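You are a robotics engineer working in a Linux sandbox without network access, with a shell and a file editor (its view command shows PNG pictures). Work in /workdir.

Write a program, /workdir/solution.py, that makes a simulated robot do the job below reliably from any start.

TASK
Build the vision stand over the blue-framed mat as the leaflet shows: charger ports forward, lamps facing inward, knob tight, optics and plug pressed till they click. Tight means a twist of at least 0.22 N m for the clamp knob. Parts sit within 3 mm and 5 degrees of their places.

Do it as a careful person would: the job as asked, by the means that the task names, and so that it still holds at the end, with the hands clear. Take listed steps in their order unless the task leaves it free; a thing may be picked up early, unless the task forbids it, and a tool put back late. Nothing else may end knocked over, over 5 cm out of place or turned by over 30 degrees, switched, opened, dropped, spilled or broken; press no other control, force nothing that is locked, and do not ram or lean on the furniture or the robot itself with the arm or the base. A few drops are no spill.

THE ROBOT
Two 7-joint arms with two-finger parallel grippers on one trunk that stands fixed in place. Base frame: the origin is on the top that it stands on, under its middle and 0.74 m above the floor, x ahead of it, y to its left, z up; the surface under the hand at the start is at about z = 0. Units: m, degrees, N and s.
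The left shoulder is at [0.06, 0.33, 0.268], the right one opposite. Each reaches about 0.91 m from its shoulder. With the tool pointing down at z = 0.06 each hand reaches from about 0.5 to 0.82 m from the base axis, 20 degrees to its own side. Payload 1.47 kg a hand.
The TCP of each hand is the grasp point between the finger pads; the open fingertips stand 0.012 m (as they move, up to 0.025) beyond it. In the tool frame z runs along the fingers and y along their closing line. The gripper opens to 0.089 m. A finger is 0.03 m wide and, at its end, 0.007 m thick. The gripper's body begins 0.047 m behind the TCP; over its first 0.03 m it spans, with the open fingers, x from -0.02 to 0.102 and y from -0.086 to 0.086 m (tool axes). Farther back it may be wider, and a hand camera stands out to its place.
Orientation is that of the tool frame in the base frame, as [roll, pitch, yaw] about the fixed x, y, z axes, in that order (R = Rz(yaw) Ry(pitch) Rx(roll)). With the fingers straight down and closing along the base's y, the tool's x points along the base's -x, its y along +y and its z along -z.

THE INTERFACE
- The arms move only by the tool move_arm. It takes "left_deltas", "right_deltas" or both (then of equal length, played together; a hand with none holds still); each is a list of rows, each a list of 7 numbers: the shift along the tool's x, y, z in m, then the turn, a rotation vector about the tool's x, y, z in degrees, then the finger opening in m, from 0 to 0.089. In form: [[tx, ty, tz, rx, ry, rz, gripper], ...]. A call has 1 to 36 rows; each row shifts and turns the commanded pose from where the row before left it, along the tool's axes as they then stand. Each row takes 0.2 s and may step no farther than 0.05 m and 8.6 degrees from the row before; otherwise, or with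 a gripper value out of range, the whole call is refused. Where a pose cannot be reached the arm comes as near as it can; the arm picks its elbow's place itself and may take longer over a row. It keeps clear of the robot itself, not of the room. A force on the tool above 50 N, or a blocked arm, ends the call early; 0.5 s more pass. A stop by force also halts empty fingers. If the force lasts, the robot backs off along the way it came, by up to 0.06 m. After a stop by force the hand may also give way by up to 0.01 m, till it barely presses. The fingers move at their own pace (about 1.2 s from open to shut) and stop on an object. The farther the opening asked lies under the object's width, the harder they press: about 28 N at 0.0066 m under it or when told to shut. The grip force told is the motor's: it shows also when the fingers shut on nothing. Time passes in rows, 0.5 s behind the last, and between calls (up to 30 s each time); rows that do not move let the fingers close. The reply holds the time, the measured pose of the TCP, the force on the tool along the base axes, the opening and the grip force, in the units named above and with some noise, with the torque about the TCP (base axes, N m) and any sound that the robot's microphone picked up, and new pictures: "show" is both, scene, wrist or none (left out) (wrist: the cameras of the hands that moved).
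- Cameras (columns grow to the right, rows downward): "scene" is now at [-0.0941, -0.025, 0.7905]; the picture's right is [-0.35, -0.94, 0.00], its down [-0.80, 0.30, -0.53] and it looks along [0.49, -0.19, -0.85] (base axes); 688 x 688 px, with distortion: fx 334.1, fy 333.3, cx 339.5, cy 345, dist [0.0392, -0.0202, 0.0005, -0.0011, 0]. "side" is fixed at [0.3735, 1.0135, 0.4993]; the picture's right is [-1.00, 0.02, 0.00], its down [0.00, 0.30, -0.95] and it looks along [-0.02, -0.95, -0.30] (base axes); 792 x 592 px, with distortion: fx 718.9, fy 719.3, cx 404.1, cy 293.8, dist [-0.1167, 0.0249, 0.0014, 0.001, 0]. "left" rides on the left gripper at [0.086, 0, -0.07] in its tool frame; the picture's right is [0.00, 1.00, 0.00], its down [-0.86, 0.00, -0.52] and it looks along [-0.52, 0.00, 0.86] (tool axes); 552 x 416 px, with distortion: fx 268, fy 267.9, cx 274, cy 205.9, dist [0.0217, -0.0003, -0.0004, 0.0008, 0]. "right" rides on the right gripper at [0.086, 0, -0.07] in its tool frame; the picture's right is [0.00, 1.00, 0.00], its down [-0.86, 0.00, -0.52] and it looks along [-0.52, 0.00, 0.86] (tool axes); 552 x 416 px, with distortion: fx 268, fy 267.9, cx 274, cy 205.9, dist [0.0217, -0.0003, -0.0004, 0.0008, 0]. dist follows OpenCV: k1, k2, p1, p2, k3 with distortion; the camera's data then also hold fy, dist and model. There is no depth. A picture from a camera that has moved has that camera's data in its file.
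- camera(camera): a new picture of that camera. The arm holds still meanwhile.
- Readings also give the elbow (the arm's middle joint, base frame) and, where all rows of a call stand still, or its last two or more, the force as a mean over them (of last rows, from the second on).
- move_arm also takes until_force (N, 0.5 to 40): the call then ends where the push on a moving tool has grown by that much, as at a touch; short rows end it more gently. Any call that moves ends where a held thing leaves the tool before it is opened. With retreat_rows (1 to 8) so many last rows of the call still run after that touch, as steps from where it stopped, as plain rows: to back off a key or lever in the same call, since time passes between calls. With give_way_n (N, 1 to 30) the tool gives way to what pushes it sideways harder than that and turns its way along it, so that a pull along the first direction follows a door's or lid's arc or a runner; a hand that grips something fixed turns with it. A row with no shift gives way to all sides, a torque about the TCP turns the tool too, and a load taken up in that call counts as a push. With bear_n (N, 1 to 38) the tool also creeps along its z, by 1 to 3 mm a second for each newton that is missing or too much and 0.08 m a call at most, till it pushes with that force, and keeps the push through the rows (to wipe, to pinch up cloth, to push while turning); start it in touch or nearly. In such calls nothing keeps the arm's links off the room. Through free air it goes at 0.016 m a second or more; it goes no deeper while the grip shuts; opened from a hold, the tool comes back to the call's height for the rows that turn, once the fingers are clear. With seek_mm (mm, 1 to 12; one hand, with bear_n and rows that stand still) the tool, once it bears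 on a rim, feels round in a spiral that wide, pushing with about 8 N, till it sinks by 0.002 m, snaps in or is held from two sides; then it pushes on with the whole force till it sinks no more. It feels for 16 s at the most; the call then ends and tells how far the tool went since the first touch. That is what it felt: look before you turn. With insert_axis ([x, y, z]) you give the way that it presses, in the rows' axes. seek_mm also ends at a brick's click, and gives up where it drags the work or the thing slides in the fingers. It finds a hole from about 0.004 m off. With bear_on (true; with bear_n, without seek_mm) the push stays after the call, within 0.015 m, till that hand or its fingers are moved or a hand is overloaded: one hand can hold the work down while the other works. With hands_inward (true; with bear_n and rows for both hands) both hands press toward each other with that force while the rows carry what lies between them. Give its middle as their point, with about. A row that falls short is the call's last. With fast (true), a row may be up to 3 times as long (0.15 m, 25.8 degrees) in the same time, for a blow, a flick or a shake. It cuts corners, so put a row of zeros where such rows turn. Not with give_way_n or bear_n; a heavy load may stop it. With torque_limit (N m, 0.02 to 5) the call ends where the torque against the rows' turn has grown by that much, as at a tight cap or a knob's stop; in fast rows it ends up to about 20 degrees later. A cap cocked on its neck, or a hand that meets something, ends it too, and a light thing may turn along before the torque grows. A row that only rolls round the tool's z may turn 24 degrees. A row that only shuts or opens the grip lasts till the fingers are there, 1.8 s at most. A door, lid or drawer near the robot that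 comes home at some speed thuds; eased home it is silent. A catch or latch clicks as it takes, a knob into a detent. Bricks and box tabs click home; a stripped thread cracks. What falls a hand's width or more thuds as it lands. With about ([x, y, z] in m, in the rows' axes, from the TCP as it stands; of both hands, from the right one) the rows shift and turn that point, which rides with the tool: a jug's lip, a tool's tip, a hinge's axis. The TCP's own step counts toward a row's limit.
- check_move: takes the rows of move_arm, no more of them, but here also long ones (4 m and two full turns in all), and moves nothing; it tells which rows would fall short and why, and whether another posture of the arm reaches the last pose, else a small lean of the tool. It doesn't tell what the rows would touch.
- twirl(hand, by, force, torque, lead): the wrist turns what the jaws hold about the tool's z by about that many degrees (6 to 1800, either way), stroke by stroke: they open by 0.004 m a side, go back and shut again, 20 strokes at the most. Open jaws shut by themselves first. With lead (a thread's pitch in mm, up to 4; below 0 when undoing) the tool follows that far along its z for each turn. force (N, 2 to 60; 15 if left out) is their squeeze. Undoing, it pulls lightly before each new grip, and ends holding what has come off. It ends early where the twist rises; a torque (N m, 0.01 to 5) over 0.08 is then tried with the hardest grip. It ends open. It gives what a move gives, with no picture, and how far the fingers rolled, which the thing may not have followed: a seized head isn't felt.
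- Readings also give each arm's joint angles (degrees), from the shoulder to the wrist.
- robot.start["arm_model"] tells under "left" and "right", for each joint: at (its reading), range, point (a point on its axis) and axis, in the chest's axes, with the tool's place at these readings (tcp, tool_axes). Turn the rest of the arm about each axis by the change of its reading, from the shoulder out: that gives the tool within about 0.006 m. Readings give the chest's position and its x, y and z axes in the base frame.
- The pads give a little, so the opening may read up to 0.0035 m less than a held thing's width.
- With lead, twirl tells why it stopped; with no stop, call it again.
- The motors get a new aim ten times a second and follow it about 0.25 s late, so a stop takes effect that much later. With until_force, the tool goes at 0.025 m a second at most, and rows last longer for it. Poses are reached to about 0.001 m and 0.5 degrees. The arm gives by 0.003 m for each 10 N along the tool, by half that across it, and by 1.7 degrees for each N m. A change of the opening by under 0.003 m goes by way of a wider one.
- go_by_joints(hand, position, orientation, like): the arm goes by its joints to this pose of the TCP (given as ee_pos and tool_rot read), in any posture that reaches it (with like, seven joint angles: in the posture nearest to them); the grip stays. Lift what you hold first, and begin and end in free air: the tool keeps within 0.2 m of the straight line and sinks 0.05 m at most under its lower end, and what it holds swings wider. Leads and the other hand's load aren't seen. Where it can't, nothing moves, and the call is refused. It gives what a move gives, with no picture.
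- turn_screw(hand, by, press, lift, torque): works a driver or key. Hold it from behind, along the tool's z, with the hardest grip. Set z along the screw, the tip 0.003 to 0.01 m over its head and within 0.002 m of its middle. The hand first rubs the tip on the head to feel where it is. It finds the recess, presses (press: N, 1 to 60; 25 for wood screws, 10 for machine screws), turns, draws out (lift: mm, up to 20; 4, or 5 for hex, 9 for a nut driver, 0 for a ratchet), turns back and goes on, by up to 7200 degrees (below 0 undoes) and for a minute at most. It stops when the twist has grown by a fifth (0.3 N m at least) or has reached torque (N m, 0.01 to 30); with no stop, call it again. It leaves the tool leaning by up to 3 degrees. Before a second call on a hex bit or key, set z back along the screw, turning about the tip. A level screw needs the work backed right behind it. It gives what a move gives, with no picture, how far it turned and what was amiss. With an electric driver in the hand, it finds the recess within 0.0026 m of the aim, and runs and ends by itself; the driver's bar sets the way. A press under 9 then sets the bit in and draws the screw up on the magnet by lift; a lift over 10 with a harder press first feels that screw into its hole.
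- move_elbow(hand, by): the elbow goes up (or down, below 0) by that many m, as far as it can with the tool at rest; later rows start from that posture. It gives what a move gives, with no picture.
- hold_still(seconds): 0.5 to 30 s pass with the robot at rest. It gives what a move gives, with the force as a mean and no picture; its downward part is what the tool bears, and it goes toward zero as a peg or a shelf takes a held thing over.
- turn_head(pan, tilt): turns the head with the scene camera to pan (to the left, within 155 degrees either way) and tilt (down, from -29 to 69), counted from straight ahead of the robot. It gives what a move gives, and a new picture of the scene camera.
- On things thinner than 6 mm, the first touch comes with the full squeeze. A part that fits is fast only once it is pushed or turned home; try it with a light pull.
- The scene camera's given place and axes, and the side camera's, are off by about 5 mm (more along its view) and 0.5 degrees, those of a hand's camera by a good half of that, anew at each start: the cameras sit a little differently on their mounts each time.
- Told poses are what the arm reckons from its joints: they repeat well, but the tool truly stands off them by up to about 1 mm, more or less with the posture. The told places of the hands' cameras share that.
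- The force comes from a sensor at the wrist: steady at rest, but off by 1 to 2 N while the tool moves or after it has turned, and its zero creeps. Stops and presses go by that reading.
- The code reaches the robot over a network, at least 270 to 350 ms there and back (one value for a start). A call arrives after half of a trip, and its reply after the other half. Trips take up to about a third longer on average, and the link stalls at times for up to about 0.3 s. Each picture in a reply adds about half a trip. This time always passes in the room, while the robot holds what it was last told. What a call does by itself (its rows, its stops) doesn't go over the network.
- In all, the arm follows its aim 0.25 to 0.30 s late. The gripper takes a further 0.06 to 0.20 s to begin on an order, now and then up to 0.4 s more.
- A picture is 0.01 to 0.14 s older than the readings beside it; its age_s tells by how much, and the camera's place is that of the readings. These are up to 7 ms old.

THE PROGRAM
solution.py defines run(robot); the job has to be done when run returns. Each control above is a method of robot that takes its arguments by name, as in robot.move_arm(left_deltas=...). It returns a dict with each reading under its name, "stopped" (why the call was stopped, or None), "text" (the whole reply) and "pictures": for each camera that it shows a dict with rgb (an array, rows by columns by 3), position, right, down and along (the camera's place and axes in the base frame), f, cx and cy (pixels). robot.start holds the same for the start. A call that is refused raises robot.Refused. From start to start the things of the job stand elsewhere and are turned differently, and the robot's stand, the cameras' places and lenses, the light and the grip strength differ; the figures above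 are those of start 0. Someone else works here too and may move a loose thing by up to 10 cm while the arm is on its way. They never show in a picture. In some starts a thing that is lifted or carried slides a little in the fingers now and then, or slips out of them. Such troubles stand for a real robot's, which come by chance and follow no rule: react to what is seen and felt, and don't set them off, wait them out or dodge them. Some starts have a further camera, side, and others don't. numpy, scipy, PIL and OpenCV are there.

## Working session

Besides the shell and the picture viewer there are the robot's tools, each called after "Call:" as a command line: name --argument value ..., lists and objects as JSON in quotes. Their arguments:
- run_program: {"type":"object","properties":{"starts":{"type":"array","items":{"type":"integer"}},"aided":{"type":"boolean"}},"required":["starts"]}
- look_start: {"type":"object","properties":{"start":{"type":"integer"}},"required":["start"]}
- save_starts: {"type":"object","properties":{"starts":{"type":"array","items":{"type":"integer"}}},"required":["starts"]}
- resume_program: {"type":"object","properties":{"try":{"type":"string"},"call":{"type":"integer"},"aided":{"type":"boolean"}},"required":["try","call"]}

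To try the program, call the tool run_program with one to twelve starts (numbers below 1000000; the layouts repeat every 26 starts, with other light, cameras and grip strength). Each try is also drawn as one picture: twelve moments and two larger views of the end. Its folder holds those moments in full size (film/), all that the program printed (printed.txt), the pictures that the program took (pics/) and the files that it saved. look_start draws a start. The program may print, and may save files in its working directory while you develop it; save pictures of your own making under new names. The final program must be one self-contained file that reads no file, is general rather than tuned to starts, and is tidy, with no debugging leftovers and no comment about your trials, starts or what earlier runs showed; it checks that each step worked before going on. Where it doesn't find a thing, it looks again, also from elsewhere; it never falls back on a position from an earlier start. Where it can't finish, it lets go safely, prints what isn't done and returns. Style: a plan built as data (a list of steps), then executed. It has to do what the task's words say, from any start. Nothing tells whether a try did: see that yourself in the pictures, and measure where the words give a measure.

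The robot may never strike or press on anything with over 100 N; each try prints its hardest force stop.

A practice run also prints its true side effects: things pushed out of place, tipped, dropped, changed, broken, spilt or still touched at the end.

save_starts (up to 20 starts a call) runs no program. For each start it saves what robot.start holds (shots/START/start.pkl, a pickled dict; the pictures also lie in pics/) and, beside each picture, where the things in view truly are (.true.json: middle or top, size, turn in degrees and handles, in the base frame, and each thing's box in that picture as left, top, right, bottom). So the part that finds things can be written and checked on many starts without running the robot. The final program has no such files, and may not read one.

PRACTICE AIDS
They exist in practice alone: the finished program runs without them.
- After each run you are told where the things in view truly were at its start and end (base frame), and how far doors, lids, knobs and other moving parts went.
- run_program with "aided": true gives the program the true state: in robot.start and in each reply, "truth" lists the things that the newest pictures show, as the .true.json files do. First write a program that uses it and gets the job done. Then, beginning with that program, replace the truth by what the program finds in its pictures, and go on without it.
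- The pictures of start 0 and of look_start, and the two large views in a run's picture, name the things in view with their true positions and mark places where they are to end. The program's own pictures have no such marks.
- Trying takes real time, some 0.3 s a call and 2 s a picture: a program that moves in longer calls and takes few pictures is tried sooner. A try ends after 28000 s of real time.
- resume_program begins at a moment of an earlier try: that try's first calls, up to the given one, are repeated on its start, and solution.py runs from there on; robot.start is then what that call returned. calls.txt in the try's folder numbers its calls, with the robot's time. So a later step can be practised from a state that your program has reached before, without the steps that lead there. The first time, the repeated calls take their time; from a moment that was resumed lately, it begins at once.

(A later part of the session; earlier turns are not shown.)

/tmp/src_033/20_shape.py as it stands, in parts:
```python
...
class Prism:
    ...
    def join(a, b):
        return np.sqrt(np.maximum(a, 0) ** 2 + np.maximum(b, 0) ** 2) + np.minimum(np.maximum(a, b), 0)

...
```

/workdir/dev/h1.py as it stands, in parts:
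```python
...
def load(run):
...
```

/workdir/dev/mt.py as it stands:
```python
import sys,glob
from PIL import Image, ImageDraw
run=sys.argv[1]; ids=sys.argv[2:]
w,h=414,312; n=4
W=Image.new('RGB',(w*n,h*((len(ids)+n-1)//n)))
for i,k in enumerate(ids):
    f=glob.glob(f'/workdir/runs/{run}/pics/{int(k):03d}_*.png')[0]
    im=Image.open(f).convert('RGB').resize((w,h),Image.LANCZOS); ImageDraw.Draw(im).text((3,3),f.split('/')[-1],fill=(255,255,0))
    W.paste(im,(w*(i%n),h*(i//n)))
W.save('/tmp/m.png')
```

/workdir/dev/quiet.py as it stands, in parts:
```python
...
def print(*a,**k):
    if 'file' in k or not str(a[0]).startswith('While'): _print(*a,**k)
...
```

View /tmp/m.png

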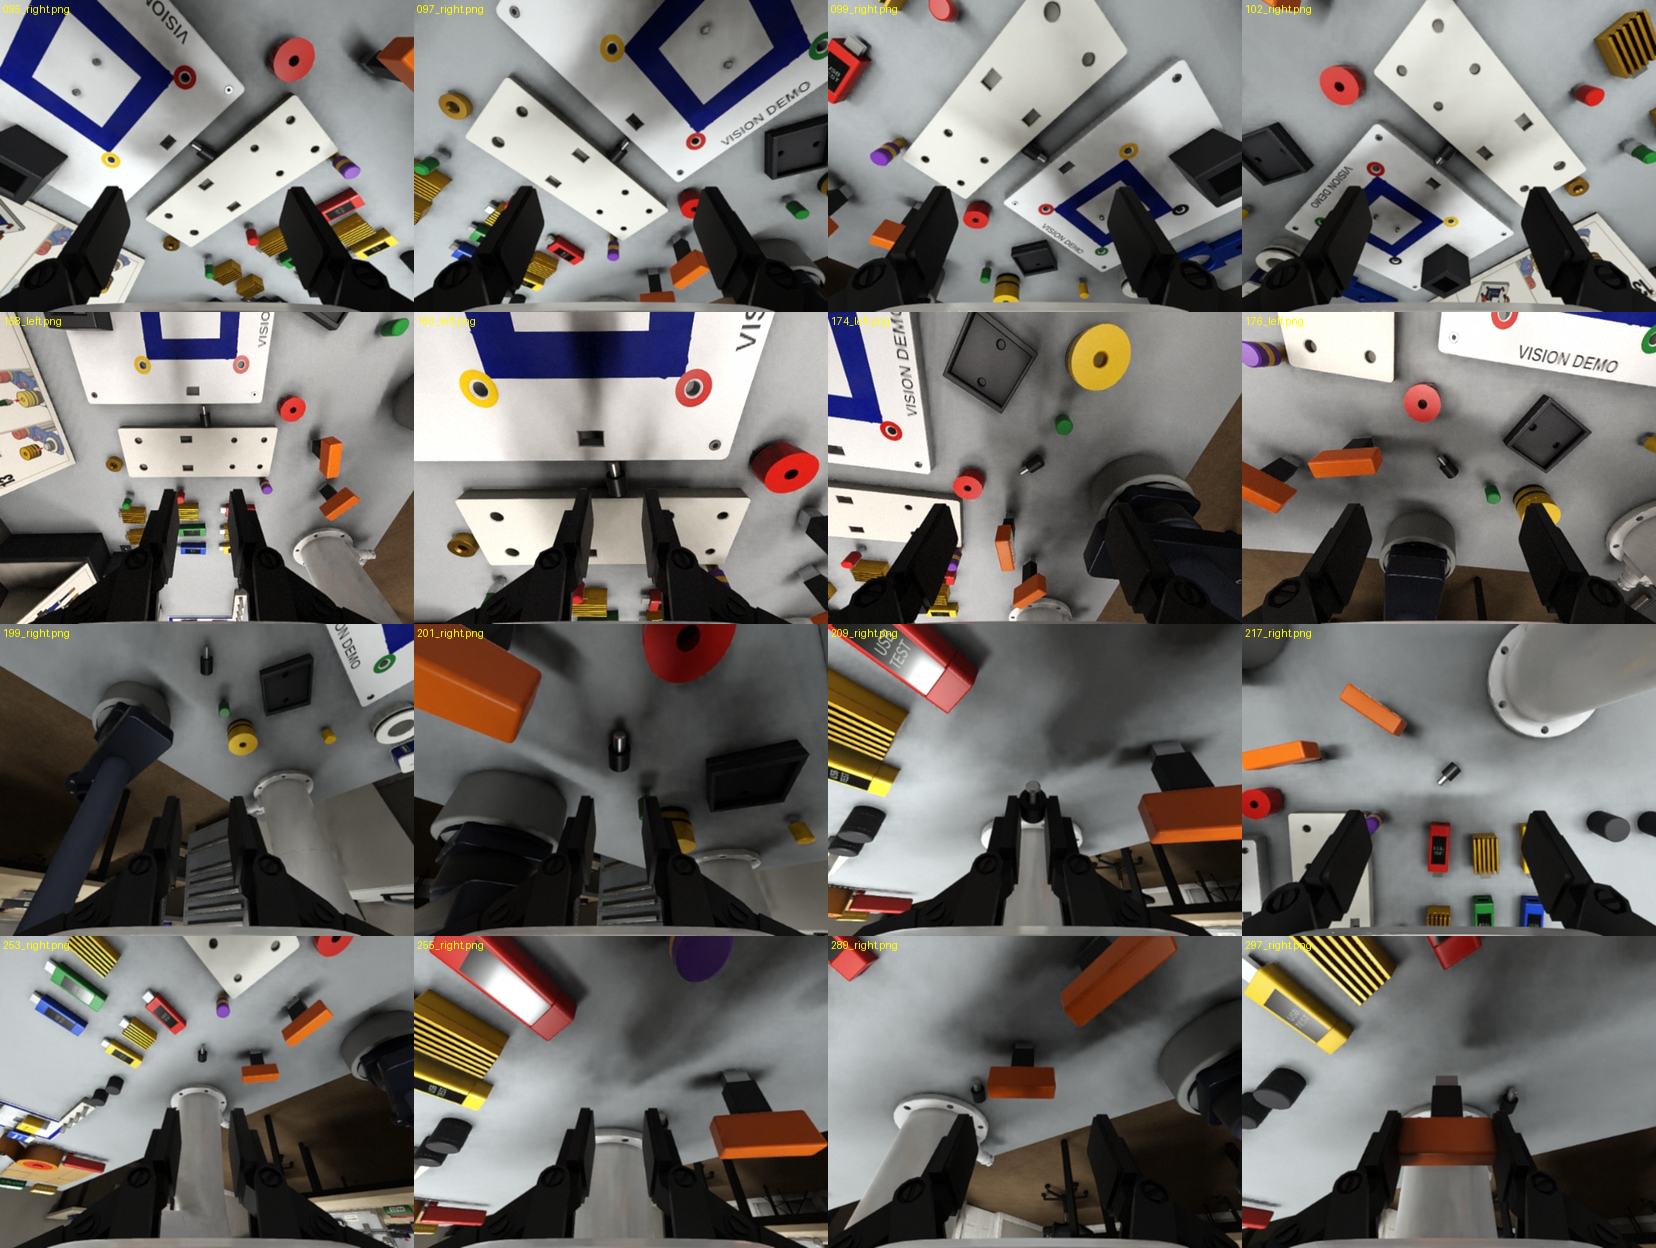

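```bash
cd /workdir && cat > dev/pl.py <<'E'
import json,glob,sys,numpy as np
run,a,b=sys.argv[1],int(sys.argv[2]),int(sys.argv[3])
out=[]
for f in sorted(glob.glob(f'/workdir/runs/{run}/pics/*.json'),key=lambda f:int(f.split('/')[-1].split('_')[0])):
    n=int(f.split('/')[-1].split('_')[0])
    if not a<=n<=b: continue
    d=json.load(open(f)); p=np.array(d['position']); al=np.array(d['along']); dn=np.array(d['down'])
    z=0.86*al+(-0.52)*dn*-1 if 0 else None
    X=-0.52*al-0.86*dn; Z=0.86*al-0.52*dn; tcp=p-0.086*X+0.07*Z
    out.append('%s(%.0f,%.0f,%.0f)'%(f.split('/')[-1][:-5].replace('_right','r').replace('_left','l'),*(tcp*100)))
print(' '.join(out))
E
python3 dev/pl.py 037_start139 330 900; echo; python3 dev/pl.py 037_start135 550 900
```

```text
337r(28,-5,9) 341r(12,-14,23) 343r(13,-3,23) 345r(8,-8,25) 347r(0,-13,23) 356l(8,-8,24) 358l(8,-8,8) 365l(29,-7,9) 370l(28,-7,11) 374l(22,1,25) 376l(14,10,25) 380l(6,6,25) 385l(13,-6,25) 387l(13,2,26) 389l(13,2,12) 396l(28,4,10) 401l(28,4,11) 406l(23,-2,21) 408l(34,-2,21) 410l(34,9,21) 412l(23,9,21) 414l(33,-3,24) 416l(13,5,24) 421r(25,-31,24) 424r(36,19,24) 428r(3,-11,24) 430r(41,-21,24) 432r(46,17,22) 438l(13,12,22) 440l(-4,21,24) 446r(53,-38,24) 449r(56,19,24) 457l(40,-22,23) 459l(40,-22,7) 467l(9,-13,6) 475l(23,-2,21) 477l(34,-2,21) 479l(34,9,21) 481l(23,9,21) 483l(33,-3,24) 485l(13,5,24) 490r(25,-31,24) 493r(36,19,24) 497r(3,-11,24) 499r(46,-33,22) 503r(48,19,22) 509l(12,12,22) 511l(-4,21,24) 517r(41,-29,22) 520r(56,19,24) 529l(27,-15,24) 531l(22,-19,10) 538l(38,-23,7) 545l(23,-2,21) 547l(34,-2,21) 549l(34,9,21) 551l(23,9,21) 554l(33,-3,24) 556l(13,5,24) 561r(25,-31,24) 564r(36,19,24) 567r(3,-11,24) 569r(41,-21,24) 571r(46,17,22) 577l(12,12,22) 579l(-4,21,24) 585r(53,-38,24) 589r(56,19,24) 591r(23,-2,21) 593r(34,-2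,21) 595r(34,9,21) 597r(23,9,21) 599r(33,-3,24) 601r(13,5,24) 603r(25,-31,24) 606r(36,19,24) 609r(3,-11,24) 611r(45,-33,22) 615r(46,17,22) 621l(12,12,22) 626r(41,-29,22) 632l(-4,21,24) 635l(54,18,24) 637l(28,15,24) 639l(27,27,24) 641l(20,24,25) 643l(16,15,24) 650r(28,19,24) 662l(22,24,26) 664l(22,24,12) 673l(22,24,9) 687r(24,19,15) 689r(25,22,15) 691r(22,21,15) 694r(22,21,15) 705l(22,24,26) 707l(22,24,12) 718r(35,13,24) 731l(22,23,26) 733l(21,23,12) 741l(22,23,9) 756r(21,19,15) 758r(22,21,15) 761r(21,21,15) 765r(28,20,26) 767r(23,23,12) 777l(22,24,26) 779l(22,24,12) 789l(24,-27,11) 801r(23,-29,16) 803r(23,-25,16) 811l(29,-24,27) 813l(29,-24,27) 815l(29,-24,27) 817l(23,-26,13) 824l(29,-15,10) 829l(29,-15,11) 836r(50,-33,23) 838r(50,-33,23) 846r(40,-6,21) 852r(40,-6,19) 856r(7,-13,14) 865l(10,-15,14) 868l(9,-11,13) 870l(9,-13,7) 877l(35,-6,21) 883l(35,-6,22) 886l(51,24,13) 888l(51,24,7) 896l(40,-6,23)

556l(41,-5,21) 563l(41,-5,22) 567l(36,-7,28) 569l(41,-8,28) 571l(41,-3,28) 577r(36,-3,28) 580r(33,-11,21) 582r(44,-11,21) 584r(44,0,21) 586r(33,0,21) 588r(41,-8,30) 594l(48,-9,30) 596l(48,-2,30) 599l(41,-2,30) 602l(29,-5,24) 604l(37,17,24) 609r(37,-35,22) 611r(14,5,24) 617l(47,33,22) 622r(56,-18,22) 624r(10,-5,22) 626r(55,-30,24) 628r(53,5,24) 631r(27,-37,24) 635l(24,44,22) 638l(43,-3,28) 640l(39,-3,28) 642l(39,-8,28) 644l(43,-8,28) 646l(33,-11,21) 648l(44,-11,21) 650l(44,0,21) 655r(33,0,21) 658r(37,-15,18) 660r(33,-15,18) 662r(33,-19,18) 664r(37,-19,18) 666r(41,-9,30) 672l(48,-9,30) 674l(48,-2,30) 677l(42,-2,30) 679l(29,-5,24) 681l(37,17,24) 687r(37,-35,22) 689r(14,5,24) 695l(47,33,22) 700r(56,-18,22) 702r(10,-5,22) 705r(57,-37,22) 708r(49,7,24) 711r(25,-37,24) 714l(24,44,22) 717l(33,-11,21) 720l(44,-11,21) 722l(45,0,21) 727r(33,0,21) 729r(41,-8,30) 735l(48,-9,30) 737l(48,-2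,30) 740l(42,-2,30) 742l(29,-5,24) 744l(37,17,24) 750r(37,-35,22) 752r(14,5,24) 758l(47,33,22) 763r(56,-18,22) 765r(10,-5,22) 767r(55,-28,24) 773l(59,23,22) 777r(27,-37,24) 779r(49,5,24) 781r(43,-3,28) 784r(39,-3,28) 786r(39,-8,28) 788r(43,-7,28) 790r(33,-11,21) 792r(44,-11,21) 794r(44,0,21) 796r(33,0,21) 798r(41,-9,30) 804l(48,-8,30) 806l(48,-2,30) 809l(42,-2,30) 812l(29,-5,24) 814l(37,17,24) 819r(37,-35,22) 821r(14,5,24) 827l(47,33,22) 832r(55,-18,22) 834r(10,-5,22) 836r(24,-36,24) 841l(58,17,24) 847r(51,-18,24) 851l(24,44,22) 855l(36,-8,28) 857l(41,-8,28) 859l(41,-3,28) 864r(36,-3,28) 871l(39,-9,18) 874l(33,-11,21) 876l(44,-11,21) 878l(44,0,21) 883r(33,0,21) 885r(41,-8,30) 892l(48,-9,30) 894l(48,-2,30) 897l(41,-2,30) 899l(29,-5,24)
```

```bash
cd /workdir && python3 dev/mt.py 037_start135 556 563 567 569 571 577 580 582 588 594 638 640 && cp /tmp/m.png /tmp/m135.png; python3 dev/mt.py 037_start139 637 639 662 664 673 687 689 707 741 756 767 779 789 801 803 811 817 824 829 852 && cp /tmp/m.png /tmp/m139.png
```

```text
(no output)
```

View /tmp/m135.png

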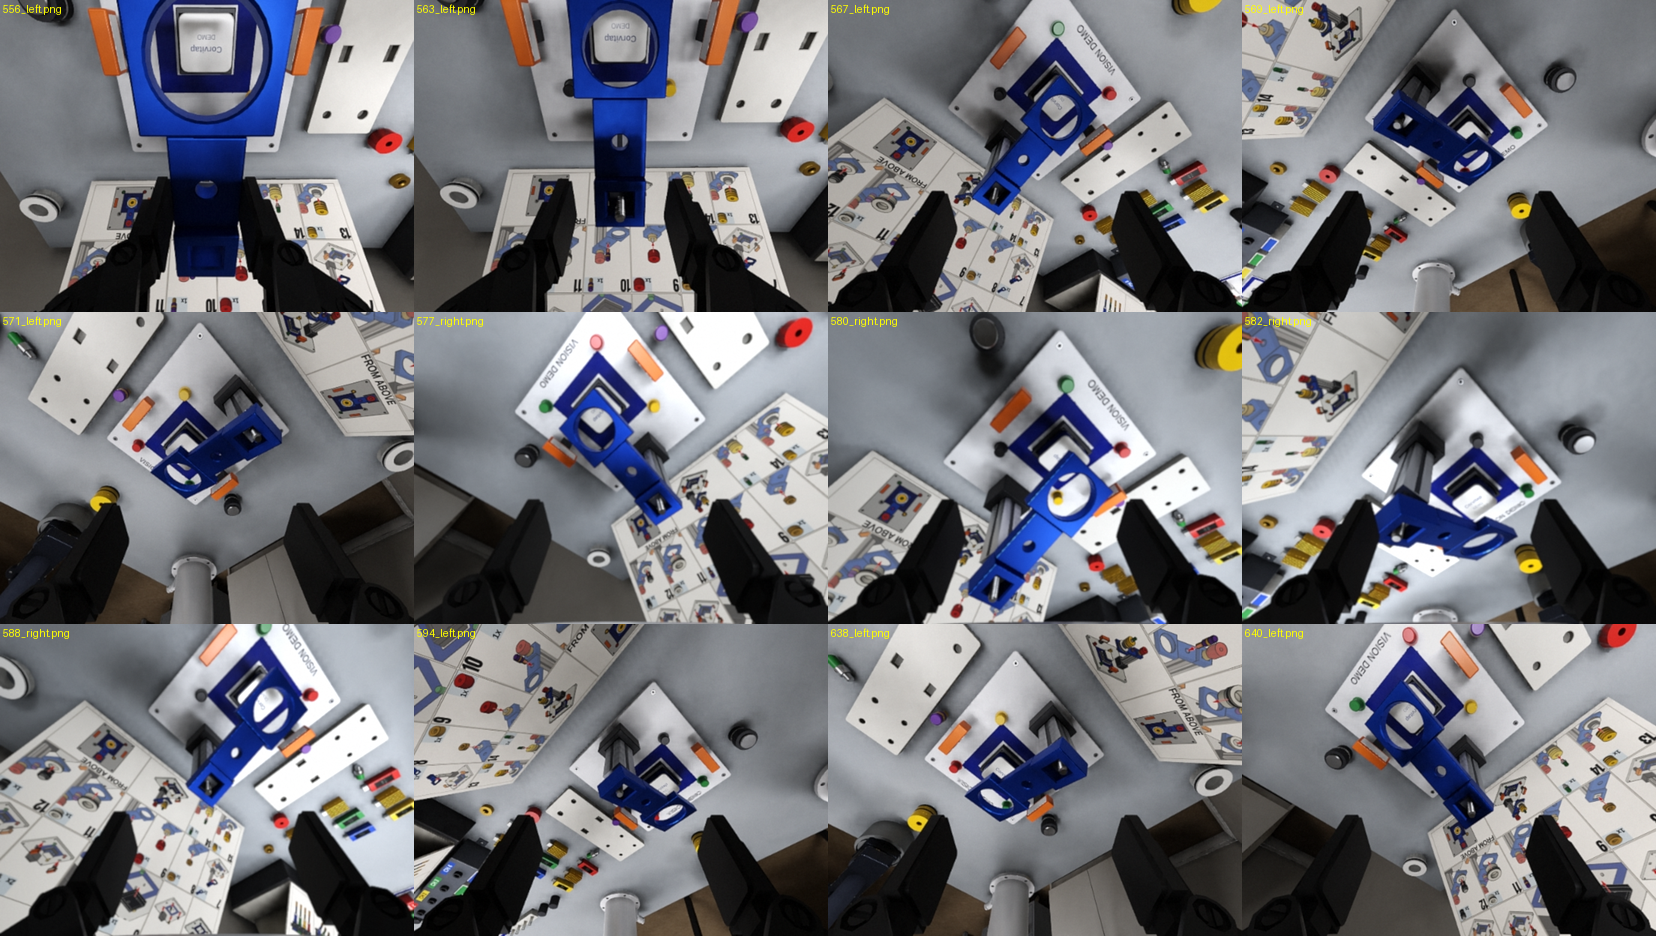

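View /tmp/m139.png

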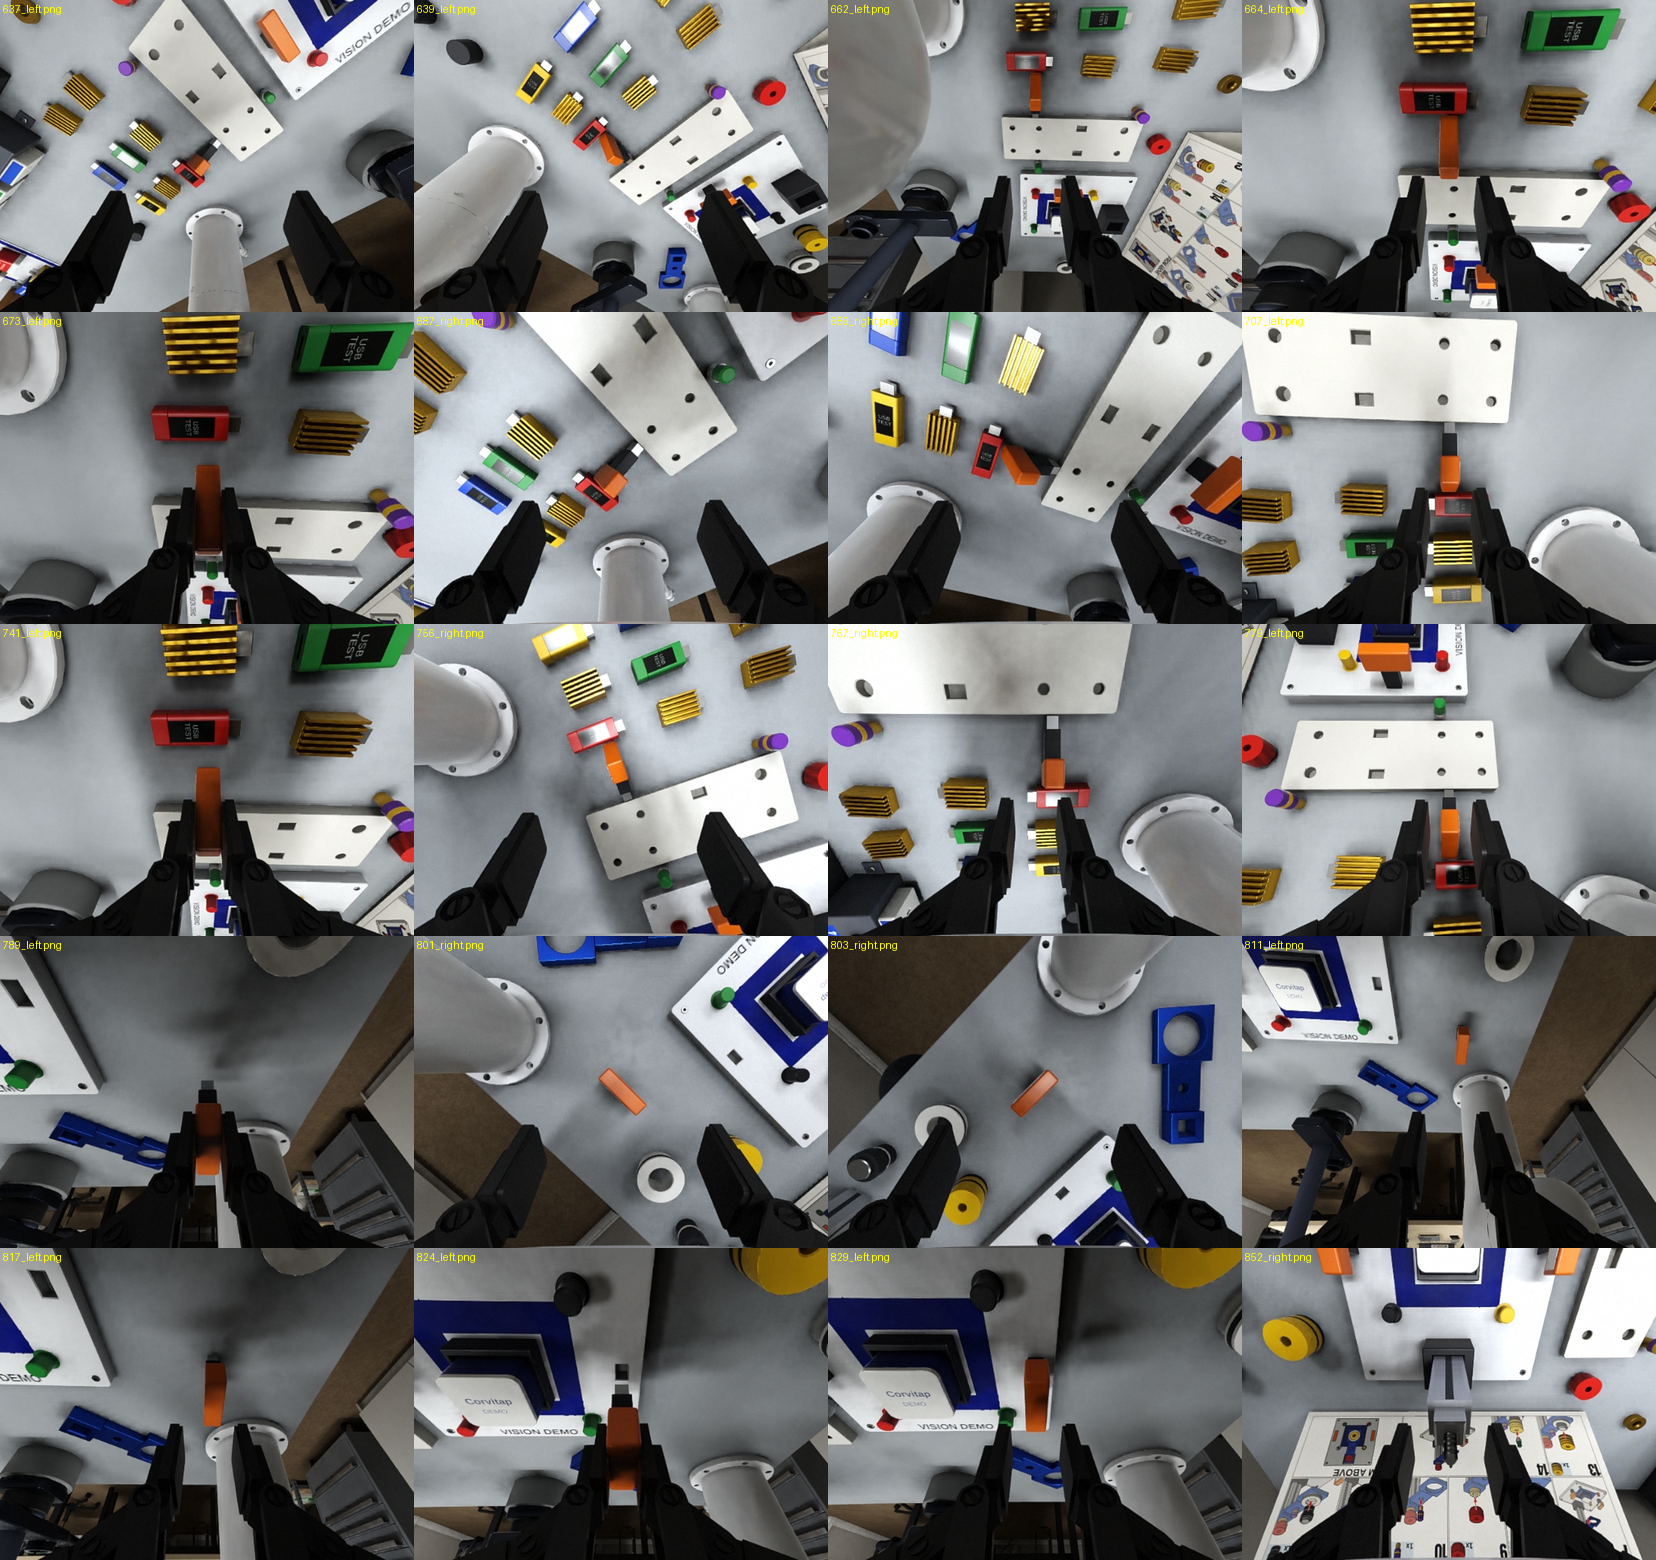

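```bash
cd /workdir && cat src/40_picture.py src/36_kit.py; grep -n "LAMP\|BOOM\|COLUMN" -A3 src/35_parts.py | head -40
```

```text
# ---------------------------------------------------------------- pictures

HUES = {'red': (-12, 7), 'orange': (13, 28), 'brass': (31, 47), 'yellow': (39, 58),
        'green': (105, 145), 'blue': (210, 245), 'purple': (260, 290)}
COLOURS = [*HUES, 'dark', 'white', 'grey', 'line', 'black', 'thing', 'print']
GAMMA, WHITE = 2.2, 65000


def ramp(value, zero, one):
    return np.clip((value - zero) / (one - zero), 0, 1)


def camera_pose(data):
    axes = np.array([data['right'], data['down'], data['along']]).T
    return pose(data['position'], Rotation.from_matrix(axes).as_matrix())


@dataclass(eq=False)
class Mount:
    """How far a camera truly sits from its told place, in its own axes."""
    error: np.ndarray = field(default_factory=pose)


class Picture:
    """An undistorted picture, with its camera and the pieces of the robot that may block it."""

    def __init__(self, data, mount, spheres=np.zeros((0, 4)), fingers=None):
        self.K = np.array([[data['f'], 0, data['cx']], [0, data.get('fy', data['f']), data['cy']], [0, 0, 1]])
        self.size = data['rgb'].shape[1::-1]
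        lookup = cv2.initUndistortRectifyMap(self.K, np.array(data.get('dist', [0] * 5), float), None,
                                             self.K, self.size, cv2.CV_32FC1)
        self.rgb = cv2.remap(np.asarray(data['rgb'], np.uint8), *lookup, cv2.INTER_CUBIC,
                             borderMode=cv2.BORDER_REPLICATE)
        self.told = camera_pose(data)
        self.mount, self.spheres, self.fingers = mount, spheres, fingers

    @property
    def T(self):
        return self.told @ self.mount.error

    @property
    def eye(self):
        return self.T[:3, 3]

    def project(self, points, T=np.eye(4)):
        """Pixels of points that are given in the frame T."""
        seen = apply(inverse(self.T) @ T, points) @ self.K.T
        return seen[..., :2] / np.maximum(seen[..., 2:], 1e-6)

    def rays(self, pixels):
        return unit(np.insert(pixels, 2, 1.0, -1) @ np.linalg.inv(self.K).T) @ self.T[:3, :3].T

    def within(self, pixels, border=3):
        return np.all((pixels > border) & (pixels < np.array(self.size) - 1 - border), -1)

    def pixel_size(self, point):
        return np.linalg.norm(point - self.eye) / self.K[0, 0]

    @staticmethod
    def sample(image, pixels):
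        """The image's values at an array (rows, columns, 2) of pixels."""
        return cv2.remap(image, np.clip(pixels, -9, 9999).astype(np.float32), None, cv2.INTER_LINEAR)

    @cached_property
    def open_view(self):
        """1 where no piece of the robot is in the way, else 0."""
        cell = 4
        pixels = np.stack(np.meshgrid(*(np.arange(0, n, cell) + 1.5 for n in self.size)), -1)
        rays = self.rays(pixels.reshape(-1, 2))
        way, radius = self.spheres[:, :3] - self.eye, self.spheres[:, 3] + 2 * MM
        ahead = rays @ way.T
        blocked = np.any((ahead > 0) & (np.sum(way ** 2, 1) - ahead ** 2 < radius ** 2), 1)
        if self.fingers:
            blocked |= self.fingers.hides(self.eye + 0.2 * rays, self.eye, 1.5 * MM)
        clear = (~blocked).reshape(pixels.shape[:2]).astype(np.uint8)
        return cv2.resize(clear, None, fx=cell, fy=cell, interpolation=cv2.INTER_NEAREST)

    def shows(self, points, bodies=(), masked=True):
        """Which of the points lie in the picture, hidden neither by the robot nor by the bodies.

        Unless masked, points that lie in front of the fingers count as well.
        """
        pixels = self.project(points)
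        seen = self.within(pixels)
        columns, rows = pixels[seen].astype(int).T
        seen[seen] = self.open_view[rows, columns] > 0 if masked else ~self.fingers.hides(points[seen], self.eye, MM)
        for body in bodies:
            if seen.any():
                seen[seen] = ~body.hides(points[seen], self.eye, -0.7 * MM)
        return seen

    def smooth(self):
        return cv2.GaussianBlur(self.rgb.astype(np.float32), (0, 0), 0.7)

    @cached_property
    def light(self):
        """The picture in linear light, in which a blurred edge keeps its place."""
        return cv2.GaussianBlur(WHITE * (self.rgb / np.float32(255)) ** GAMMA, (0, 0), 0.6).astype(np.uint16)

    @cached_property
    def colours(self):
        """For each of COLOURS, how well each pixel matches it, from 0 to 255."""
        rgb = self.smooth()
        value = rgb.max(2)
        plain = (np.ptp(rgb, axis=2) < 0.2 * value) & (value > 50) & (value < 240) & (self.open_view > 0)
        sample = rgb[plain][::7] if plain.sum() > 500 else np.full((1, 3), 150.0)
        rgb = (rgb / np.median(sample / sample.mean(1, keepdims=True), 0)).astype(np.float32)
        value = rgb.max(2)
        hue = cv2.cvtColor(rgb, cv2.COLOR_RGB2HSV)[..., 0]
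        vivid = ramp(np.ptp(rgb, axis=2) / (value + 20), 0.18, 0.34)
        maps = [vivid * ramp(abs(wrap(hue - (a + b) / 2)) - (b - a) / 2, 4, 0) for a, b in HUES.values()]
        usual = cv2.medianBlur(np.where(plain, value, np.median(sample)).clip(1, 255).astype(np.uint8), 101)

        def window(reach):
            return 2 * int(reach * self.K[0, 0] * max(-self.T[2, 2], 0.6) / max(self.eye[2], 0.1)) + 1

        def around(operation, reach):
            return cv2.morphologyEx(value, operation, np.ones((window(reach),) * 2, np.uint8)) + 1

        dark = ramp(value / np.minimum(usual, around(cv2.MORPH_CLOSE, 0.04)), 0.68, 0.5)
        white = ramp(value / np.maximum(usual, around(cv2.MORPH_OPEN, 0.04)), 1.08, 1.22)
        line = ramp(value / around(cv2.MORPH_CLOSE, 0.008), 0.85, 0.7)
        deep = np.minimum(dark, ramp(value / np.percentile(sample, 25), 0.75, 0.5))
        black = deep * ramp(value / around(cv2.MORPH_CLOSE, 0.015), 0.75, 0.55)
        maps += [(1 - vivid) * share for share in (dark, white, 1 - 0.8 * deep, line, black)]
        green = self.smooth()[..., 1]
        marks = abs(green - cv2.medianBlur(np.uint8(green + 0.5), window(0.009))) / (green + 80)
        maps += [np.maximum(vivid, black), ramp(marks, 0.008, 0.025)]
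        return np.array([np.uint8(255 * share) for share in maps])

    @cached_property
    def grain(self):
        """Which way the edges run near each pixel, as a complex number at twice their angle."""
        rgb = self.smooth()
        dx, dy = (cv2.Sobel(rgb, cv2.CV_32F, *order) / 4 for order in ((1, 0), (0, 1)))
        squares = np.sum((dy - 1j * dx) ** 2, 2) / (rgb.max(2) + 25) ** 2
        return ndimage.gaussian_filter(squares, 0.9) / (ndimage.gaussian_filter(abs(squares), 0.9) + 0.006)

    def edges_along(self, pixels, normals, reach):
        """Search along each normal in half pixels: how far off the edge at each step is, and its contrast."""
        steps = np.arange(-reach - 1.5, reach + 1.51, 0.5)
        line = pixels[:, None] + steps[:, None] * normals[:, None]
        left, middle, right = (self.sample(self.light, line + k * (normals @ [[0, 1], [-1, 0]])[:, None]) / WHITE
                               for k in (-1, 0, 1))
        profile = (left + middle + right) / 3
        slope = np.linalg.norm(profile[:, 4:] - profile[:, :-4], axis=2)
        before, here, after = slope[:, :-2], slope[:, 1:-1], slope[:, 2:]
        aligned = ramp(np.linalg.norm(right - left, axis=2)[:, 3:-3] / (here + 1e-6), 0.8, 0.4)
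        shown = profile ** (1 / GAMMA)
        contrast = np.linalg.norm(shown[:, 5:-1] - shown[:, 1:-5], axis=2) / (shown[:, 3:-3].max(2) + 0.1)
        bend = np.minimum(before - 2 * here + after, -1e-9)
        return (steps[3:-3] + np.clip(0.25 * (before - after) / bend, -0.25, 0.25),
                contrast * aligned * (here >= before) * (here > after))


# ---------------------------------------------------------------- fitting shapes to edges

class Match:
    """A body's edge points, paired with the nearest edges in one picture."""

    def __init__(self, body, picture, reach, others=(), masked=True):
        points, tangents, bounding, colours = body.shape.edges(apply(inverse(body.T), picture.eye))
        pixels = picture.project(points, body.T)
        along = picture.project(points + MM * tangents, body.T) - pixels
        seen = picture.shows(apply(body.T, points), others, masked)
        self.picture, self.points, self.bounding, self.colours = picture, points[seen], bounding[seen], colours[seen]
        self.pixels, self.normals = pixels[seen], unit(along[seen]) @ [[0, -1], [1, 0]]
        self.length = np.minimum(np.linalg.norm(along[seen], axis=1) * body.shape.spacing / MM, 4) / 4
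        self.length *= np.where(self.bounding, 1, 0.5)
        offsets = contrasts = np.zeros((0, 1))
        if seen.any():
            offsets, contrasts = picture.edges_along(self.pixels, self.normals, reach)
        best = np.arange(len(offsets)), np.argmax(np.sqrt(contrasts) * np.exp(-0.7 * (offsets / reach) ** 2), 1)
        self.offset, self.contrast = offsets[best], contrasts[best]
        self.weights = self.length * ramp(self.contrast, 0.05, 0.35)
        self.strengths = self.length[:, None] * ramp(contrasts, 0.04, 0.4)

    def travel(self, T):
        """By how many pixels each point moves along its normal if the body goes to T."""
        return np.sum((self.picture.project(self.points, T) - self.pixels) * self.normals, 1)

    def misses(self, T):
        """By how many pixels each point misses its edge if the body stands at T."""
        return self.travel(T) - self.offset


def slopes(function, x):
    first = function(x)
    return first, np.array([(function(x + 1e-5 * way) - first) / 1e-5 for way in np.eye(len(x))]).T


def solve(misses, weights, start, spread, tolerance):
    """Robust least squares, with each unknown drawn toward zero within its spread."""
    x, spread = np.array(start, float), np.array(spread, float)
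    first, J = slopes(misses, x)
    change = np.zeros(len(x))
    for _ in range(8):
        w = weights / (1 + ((first + J @ change) / tolerance) ** 2) ** 2
        change = -np.linalg.solve(J.T * w @ J + np.diag(spread ** -2), J.T * w @ first + x / spread ** 2)
    return x + change


def sweep(travel, strengths, spread):
    """The small step, of many that are tried, that lays the points on the strongest edges."""
    _, J = slopes(travel, np.zeros(len(spread)))
    random, best = np.random.default_rng(0), np.zeros((1, len(spread)))
    for scale, blur in ((1, 3), (0.4, 2), (0.15, 1.5)):
        table = ndimage.gaussian_filter1d(np.pad(strengths, ((0, 0), (9, 9))), blur)
        steps = np.r_[best, random.choice(best, 300) + scale * spread * random.normal(size=(300, len(spread)))]
        columns = np.clip(2 * J @ steps.T + table.shape[1] / 2, 0, table.shape[1] - 1).astype(int)
        scores = np.take_along_axis(table, columns, 1).sum(0) * (1 - 0.02 * np.sum((steps / spread) ** 2, 1))
        best = steps[np.argsort(-scores, kind='stable')[:6]]
    return best[0]


def fit(body, pictures, spread, others=(), reaches=(3, 2, 2), search=0, pivot=None, masked=True):
    """The pose at which the body's edges meet those in the pictures, after a search that many pixels wide.

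    The spread tells how far it may go: mm along, then degrees about, each axis of the pivot, by default its middle.
    """
    spread = np.r_[np.array(spread[:3]) * MM, np.radians(spread[3:])] + 1e-9
    pivot = pose(body.middle) if pivot is None else pivot

    def moved(x):
        return pivot @ nudge(x) @ inverse(pivot) @ body.T

    x = np.zeros(6)
    if search:
        matches = [Match(body, picture, search, others, masked) for picture in pictures]
        x = sweep(lambda x: np.concatenate([m.travel(moved(x)) for m in matches]),
                  np.vstack([m.strengths.reshape(-1, 4 * search + 1) for m in matches]), spread)
    for reach in reaches:
        matches = [Match(Body(body.shape, moved(x)), picture, reach, others, masked) for picture in pictures]
        x = solve(lambda x: np.concatenate([m.misses(moved(x)) for m in matches]),
                  np.concatenate([m.weights for m in matches]), x, spread, 0.6 * reach)
    return moved(x)


def edge_hits(body, pictures, others, masked=True):
    """The pieces of the body's edges in all pictures: length, whether of its outline, colour, whether it shows."""
    pieces = []
    for picture in pictures:
        match, near = Match(body, picture, 3, others, masked), max(1, 0.8 * MM / picture.pixel_size(body.middle))
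        pieces.append((match.length, match.bounding, match.colours,
                       ramp(abs(match.offset), near + 1, near) * ramp(match.contrast, 0.04, 0.16)))
    return map(np.concatenate, zip(*pieces))


def edge_support(body, pictures, others=(), masked=True):
    """The share of the body's outline along which the pictures show an edge; each of its colours has a say."""
    length, bounding, colours, found = edge_hits(body, pictures, others, masked)
    groups = length * bounding * (colours == np.unique(colours)[:, None])
    say = groups.sum(1) ** 0.7
    shares = (groups @ found + 1) / (groups.sum(1) + 2)
    return np.exp((say @ np.log(shares) - 1) / (say.sum() + 0.3))


@dataclass(eq=False)
class Kind:
    """A kind of part. Its shape stands on z = 0, turned as it is in the finished stand."""
    name: str
    colour: str
    sides: int  # In how many turns about its upright axis it is the same; 0 if it is round.
    handle: Prism  # Where the pads may bear on it.
    shape: Shape

    @cached_property
    def patch(self):
        """The points that show the kind's colour."""
        points, normals, colours = self.shape.skin
        return points[(colours == self.colour) & (normals[:, 2] > -0.5)]

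    def attitudes(self, tilts):
        """Rotations that cover the ways in which the part can lie at these tilts."""
        step = 15 if self.shape.radius > 0.035 else 30
        period = 360 // self.sides if self.sides else 1
        return np.array([turn(EZ, yaw) @ turn(EY, tilt) @ turn(EZ, roll) for tilt in tilts
                         for yaw in range(0, 360 if tilt % 180 else period, step)
                         for roll in range(0, period if tilt % 180 else 1, 30)])


PEGS = {colour: Kind(f'{colour} peg', colour, 0, rod(16, 12, 29.5), Shape(
    rod(8, 0, 12, 'grey'), rod(16, 12, 29.5, colour), spacing=1.5)) for colour in PEG_HOLES}
NEST = Kind('part nest', 'dark', 2, Prism((62, 60), 0, 16), Shape(
    Prism((62, 60), 0, 16, 'dark'), Prism((53, 55), 8, 16), rod(8.2, 0, 8, at=(18, 0)), rod(8.2, 0, 8, at=(-18, 0))))
CHARGER = Kind('charger', 'white', 1, Prism((50, 52), 4, 30, corner=7), Shape(
    Prism((50, 52), 0, 4, 'grey', corner=7), Prism((50, 52), 4, 26.5, 'blue', corner=7),
    Prism((50, 52), 26.5, 30, 'white', corner=7),
    prints=[Prism((6, 30), 29, 31, 'print', (3, 0)), Prism((4, 16), 29, 31, 'print', (-7, 0)),
            *(Prism((2, 8), 6, 21, 'print', (-25, y)) for y in (-10, 10))]))
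LAMP_WINDOW = Prism((47, 0.4), 43.7, 60.3, 'grey', (0, 7.9))
LAMP = Kind('side lamp', 'orange', 1, Prism((54, 16), 40.3, 63.7, corner=1.5), Shape(
    Prism((16, 10), 0, 12, 'any'), Prism((20, 13.6), 12, 40.6, 'dark', corner=1),
    Prism((53.8, 15.6), 40.6, 63.3, 'orange', corner=1.5), LAMP_WINDOW, prints=[LAMP_WINDOW]))
COLUMN = Kind('column', 'line', 4, Prism((30, 30), 100, 129.7), Shape(
    Prism((30, 30), 0, 129.7, 'grey'), Prism((30.2, 6), 2, 128, 'line'), Prism((6, 30.2), 2, 128, 'line'),
    Prism((20, 20), 129.7, 146.5, 'grey'), rod(7.6, 146.5, 168.5, 'any')))
BOOM = Kind('camera arm', 'blue', 1, Prism((40, 39.4), 0, 11.2, at=(-40, 0)), Shape(
    Prism((65.4, 65.4), 0, 11.2, 'blue', (-113, 0)), Prism((61, 39.2), 0, 11.2, 'blue', (-50, 0)),
    Prism((39.4, 39.4), 0, 18.2, 'blue'), rod(51.6, 0, 11.2, at=(-113, 0)), rod(12.4, 0, 11.2, at=(-48, 0)),
    Prism((21.8, 21.8), 0, 18.2)))
COLLAR = Kind('clamp collar', 'brass', 0, rod(26, 0, 10), Shape(
    rod(26, 0, 10, 'brass'), rod(9.2, 0, 10), rod(12.6, 0, 1), rod(12.6, 9, 10), spacing=1.5))
KNOB = Kind('clamp knob', 'red', 0, rod(34, 5, 22), Shape(
    rod(28, 0, 5, 'red'), rod(34, 5, 22, 'red'), rod(8.6, 0, 22), spacing=1.5))
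PIN = Kind('purple pin', 'purple', 0, rod(17, 16, 37.5), Shape(
    rod(12, 0, 16, 'brass'), rod(17, 16, 24, 'purple'), rod(17, 24, 29, 'brass'), rod(17, 29, 37.5, 'purple'),
    spacing=1.5))
RING = Kind('ring light', 'white', 0, rod(58, 15.5, 27), Shape(
    rod(50, 0, 15.5, 'grey'), rod(58, 15.5, 18.5, 'grey'), rod(58, 18.5, 24, 'dark'), rod(58, 24, 27, 'white'),
    rod(31, 0, 27)))
LENS = Kind('lens', 'dark', 0, rod(36, 22, 36), Shape(
    rod(30, 0, 12, 'dark'), rod(30, 12, 14.5, 'grey'), rod(30, 14.5, 22, 'dark'), rod(36, 22, 36, 'dark'),
    rod(25, 36, 41.7, 'grey')))
CAMERA = Kind('camera', 'yellow', 0, rod(44, 6, 37), Shape(
    rod(44, 0, 6, 'dark'), rod(44, 6, 14, 'yellow'), rod(44, 14, 18, 'dark'), rod(44, 18, 37, 'yellow'),
    rod(11.5, 25, 37), rod(26, 0, 6)))
PLUG = Kind('radio plug', 'green', 0, rod(14, 19, 33), Shape(
    rod(10, 0, 9, 'grey'), rod(16, 9, 19, 'grey'), rod(14, 19, 33, 'green'), rod(10.4, 33, 35, 'green'), spacing=1.5))
# The kinds whose outline does not tell which way round they are.
TWO_FACED = NEST, CHARGER, LAMP
# The kinds that make up the stack at the end of the camera arm.
OPTICS = RING, LENS, CAMERA, PLUG


# ---------------------------------------------------------------- the plan

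@dataclass(eq=False)
class Step:
    """One step of the leaflet: a part goes straight down to its seat on its host."""
    kind: Kind
    host: Kind | None  # None is the base plate.
    seat: tuple  # x, y and z in mm, then the turn in degrees, in the host's frame.
    depth: float  # How many mm above its seat the part can first meet the host.
    finish: str = 'rest'


PLAN = [
    *(Step(PEGS[colour], None, (*hole, -12, 0), 12) for colour, hole in PEG_HOLES.items()),
    Step(NEST, None, (0, 0, 0, 0), 4.5),
    Step(CHARGER, NEST, (0, 0, 8, 0), 8),
    Step(LAMP, None, (0, 93, -12, 180), 12),
    Step(LAMP, None, (0, -93, -12, 0), 12),
    Step(COLUMN, None, (113, 0, 0, 0), 41.5),
    Step(BOOM, COLUMN, (0, 0, 130, 0), 17),
    Step(COLLAR, COLUMN, (0, 0, 149, 0), 20),
    Step(KNOB, COLUMN, (0, 0, 159, 0), 10, 'screw'),
    Step(PIN, BOOM, (-48, 0, -4, 0), 16, 'click'),
    Step(RING, BOOM, (-113, 0, -4.7, 0), 15.5, 'click'),
    Step(LENS, RING, (0, 0, 5, 0), 22, 'click'),
    Step(CAMERA, LENS, (0, 0, 36, 0), 6, 'click'),
    Step(PLUG, CAMERA, (0, 0, 28, 0), 9, 'click'),
]
KIT = [step.kind for step in PLAN]
```

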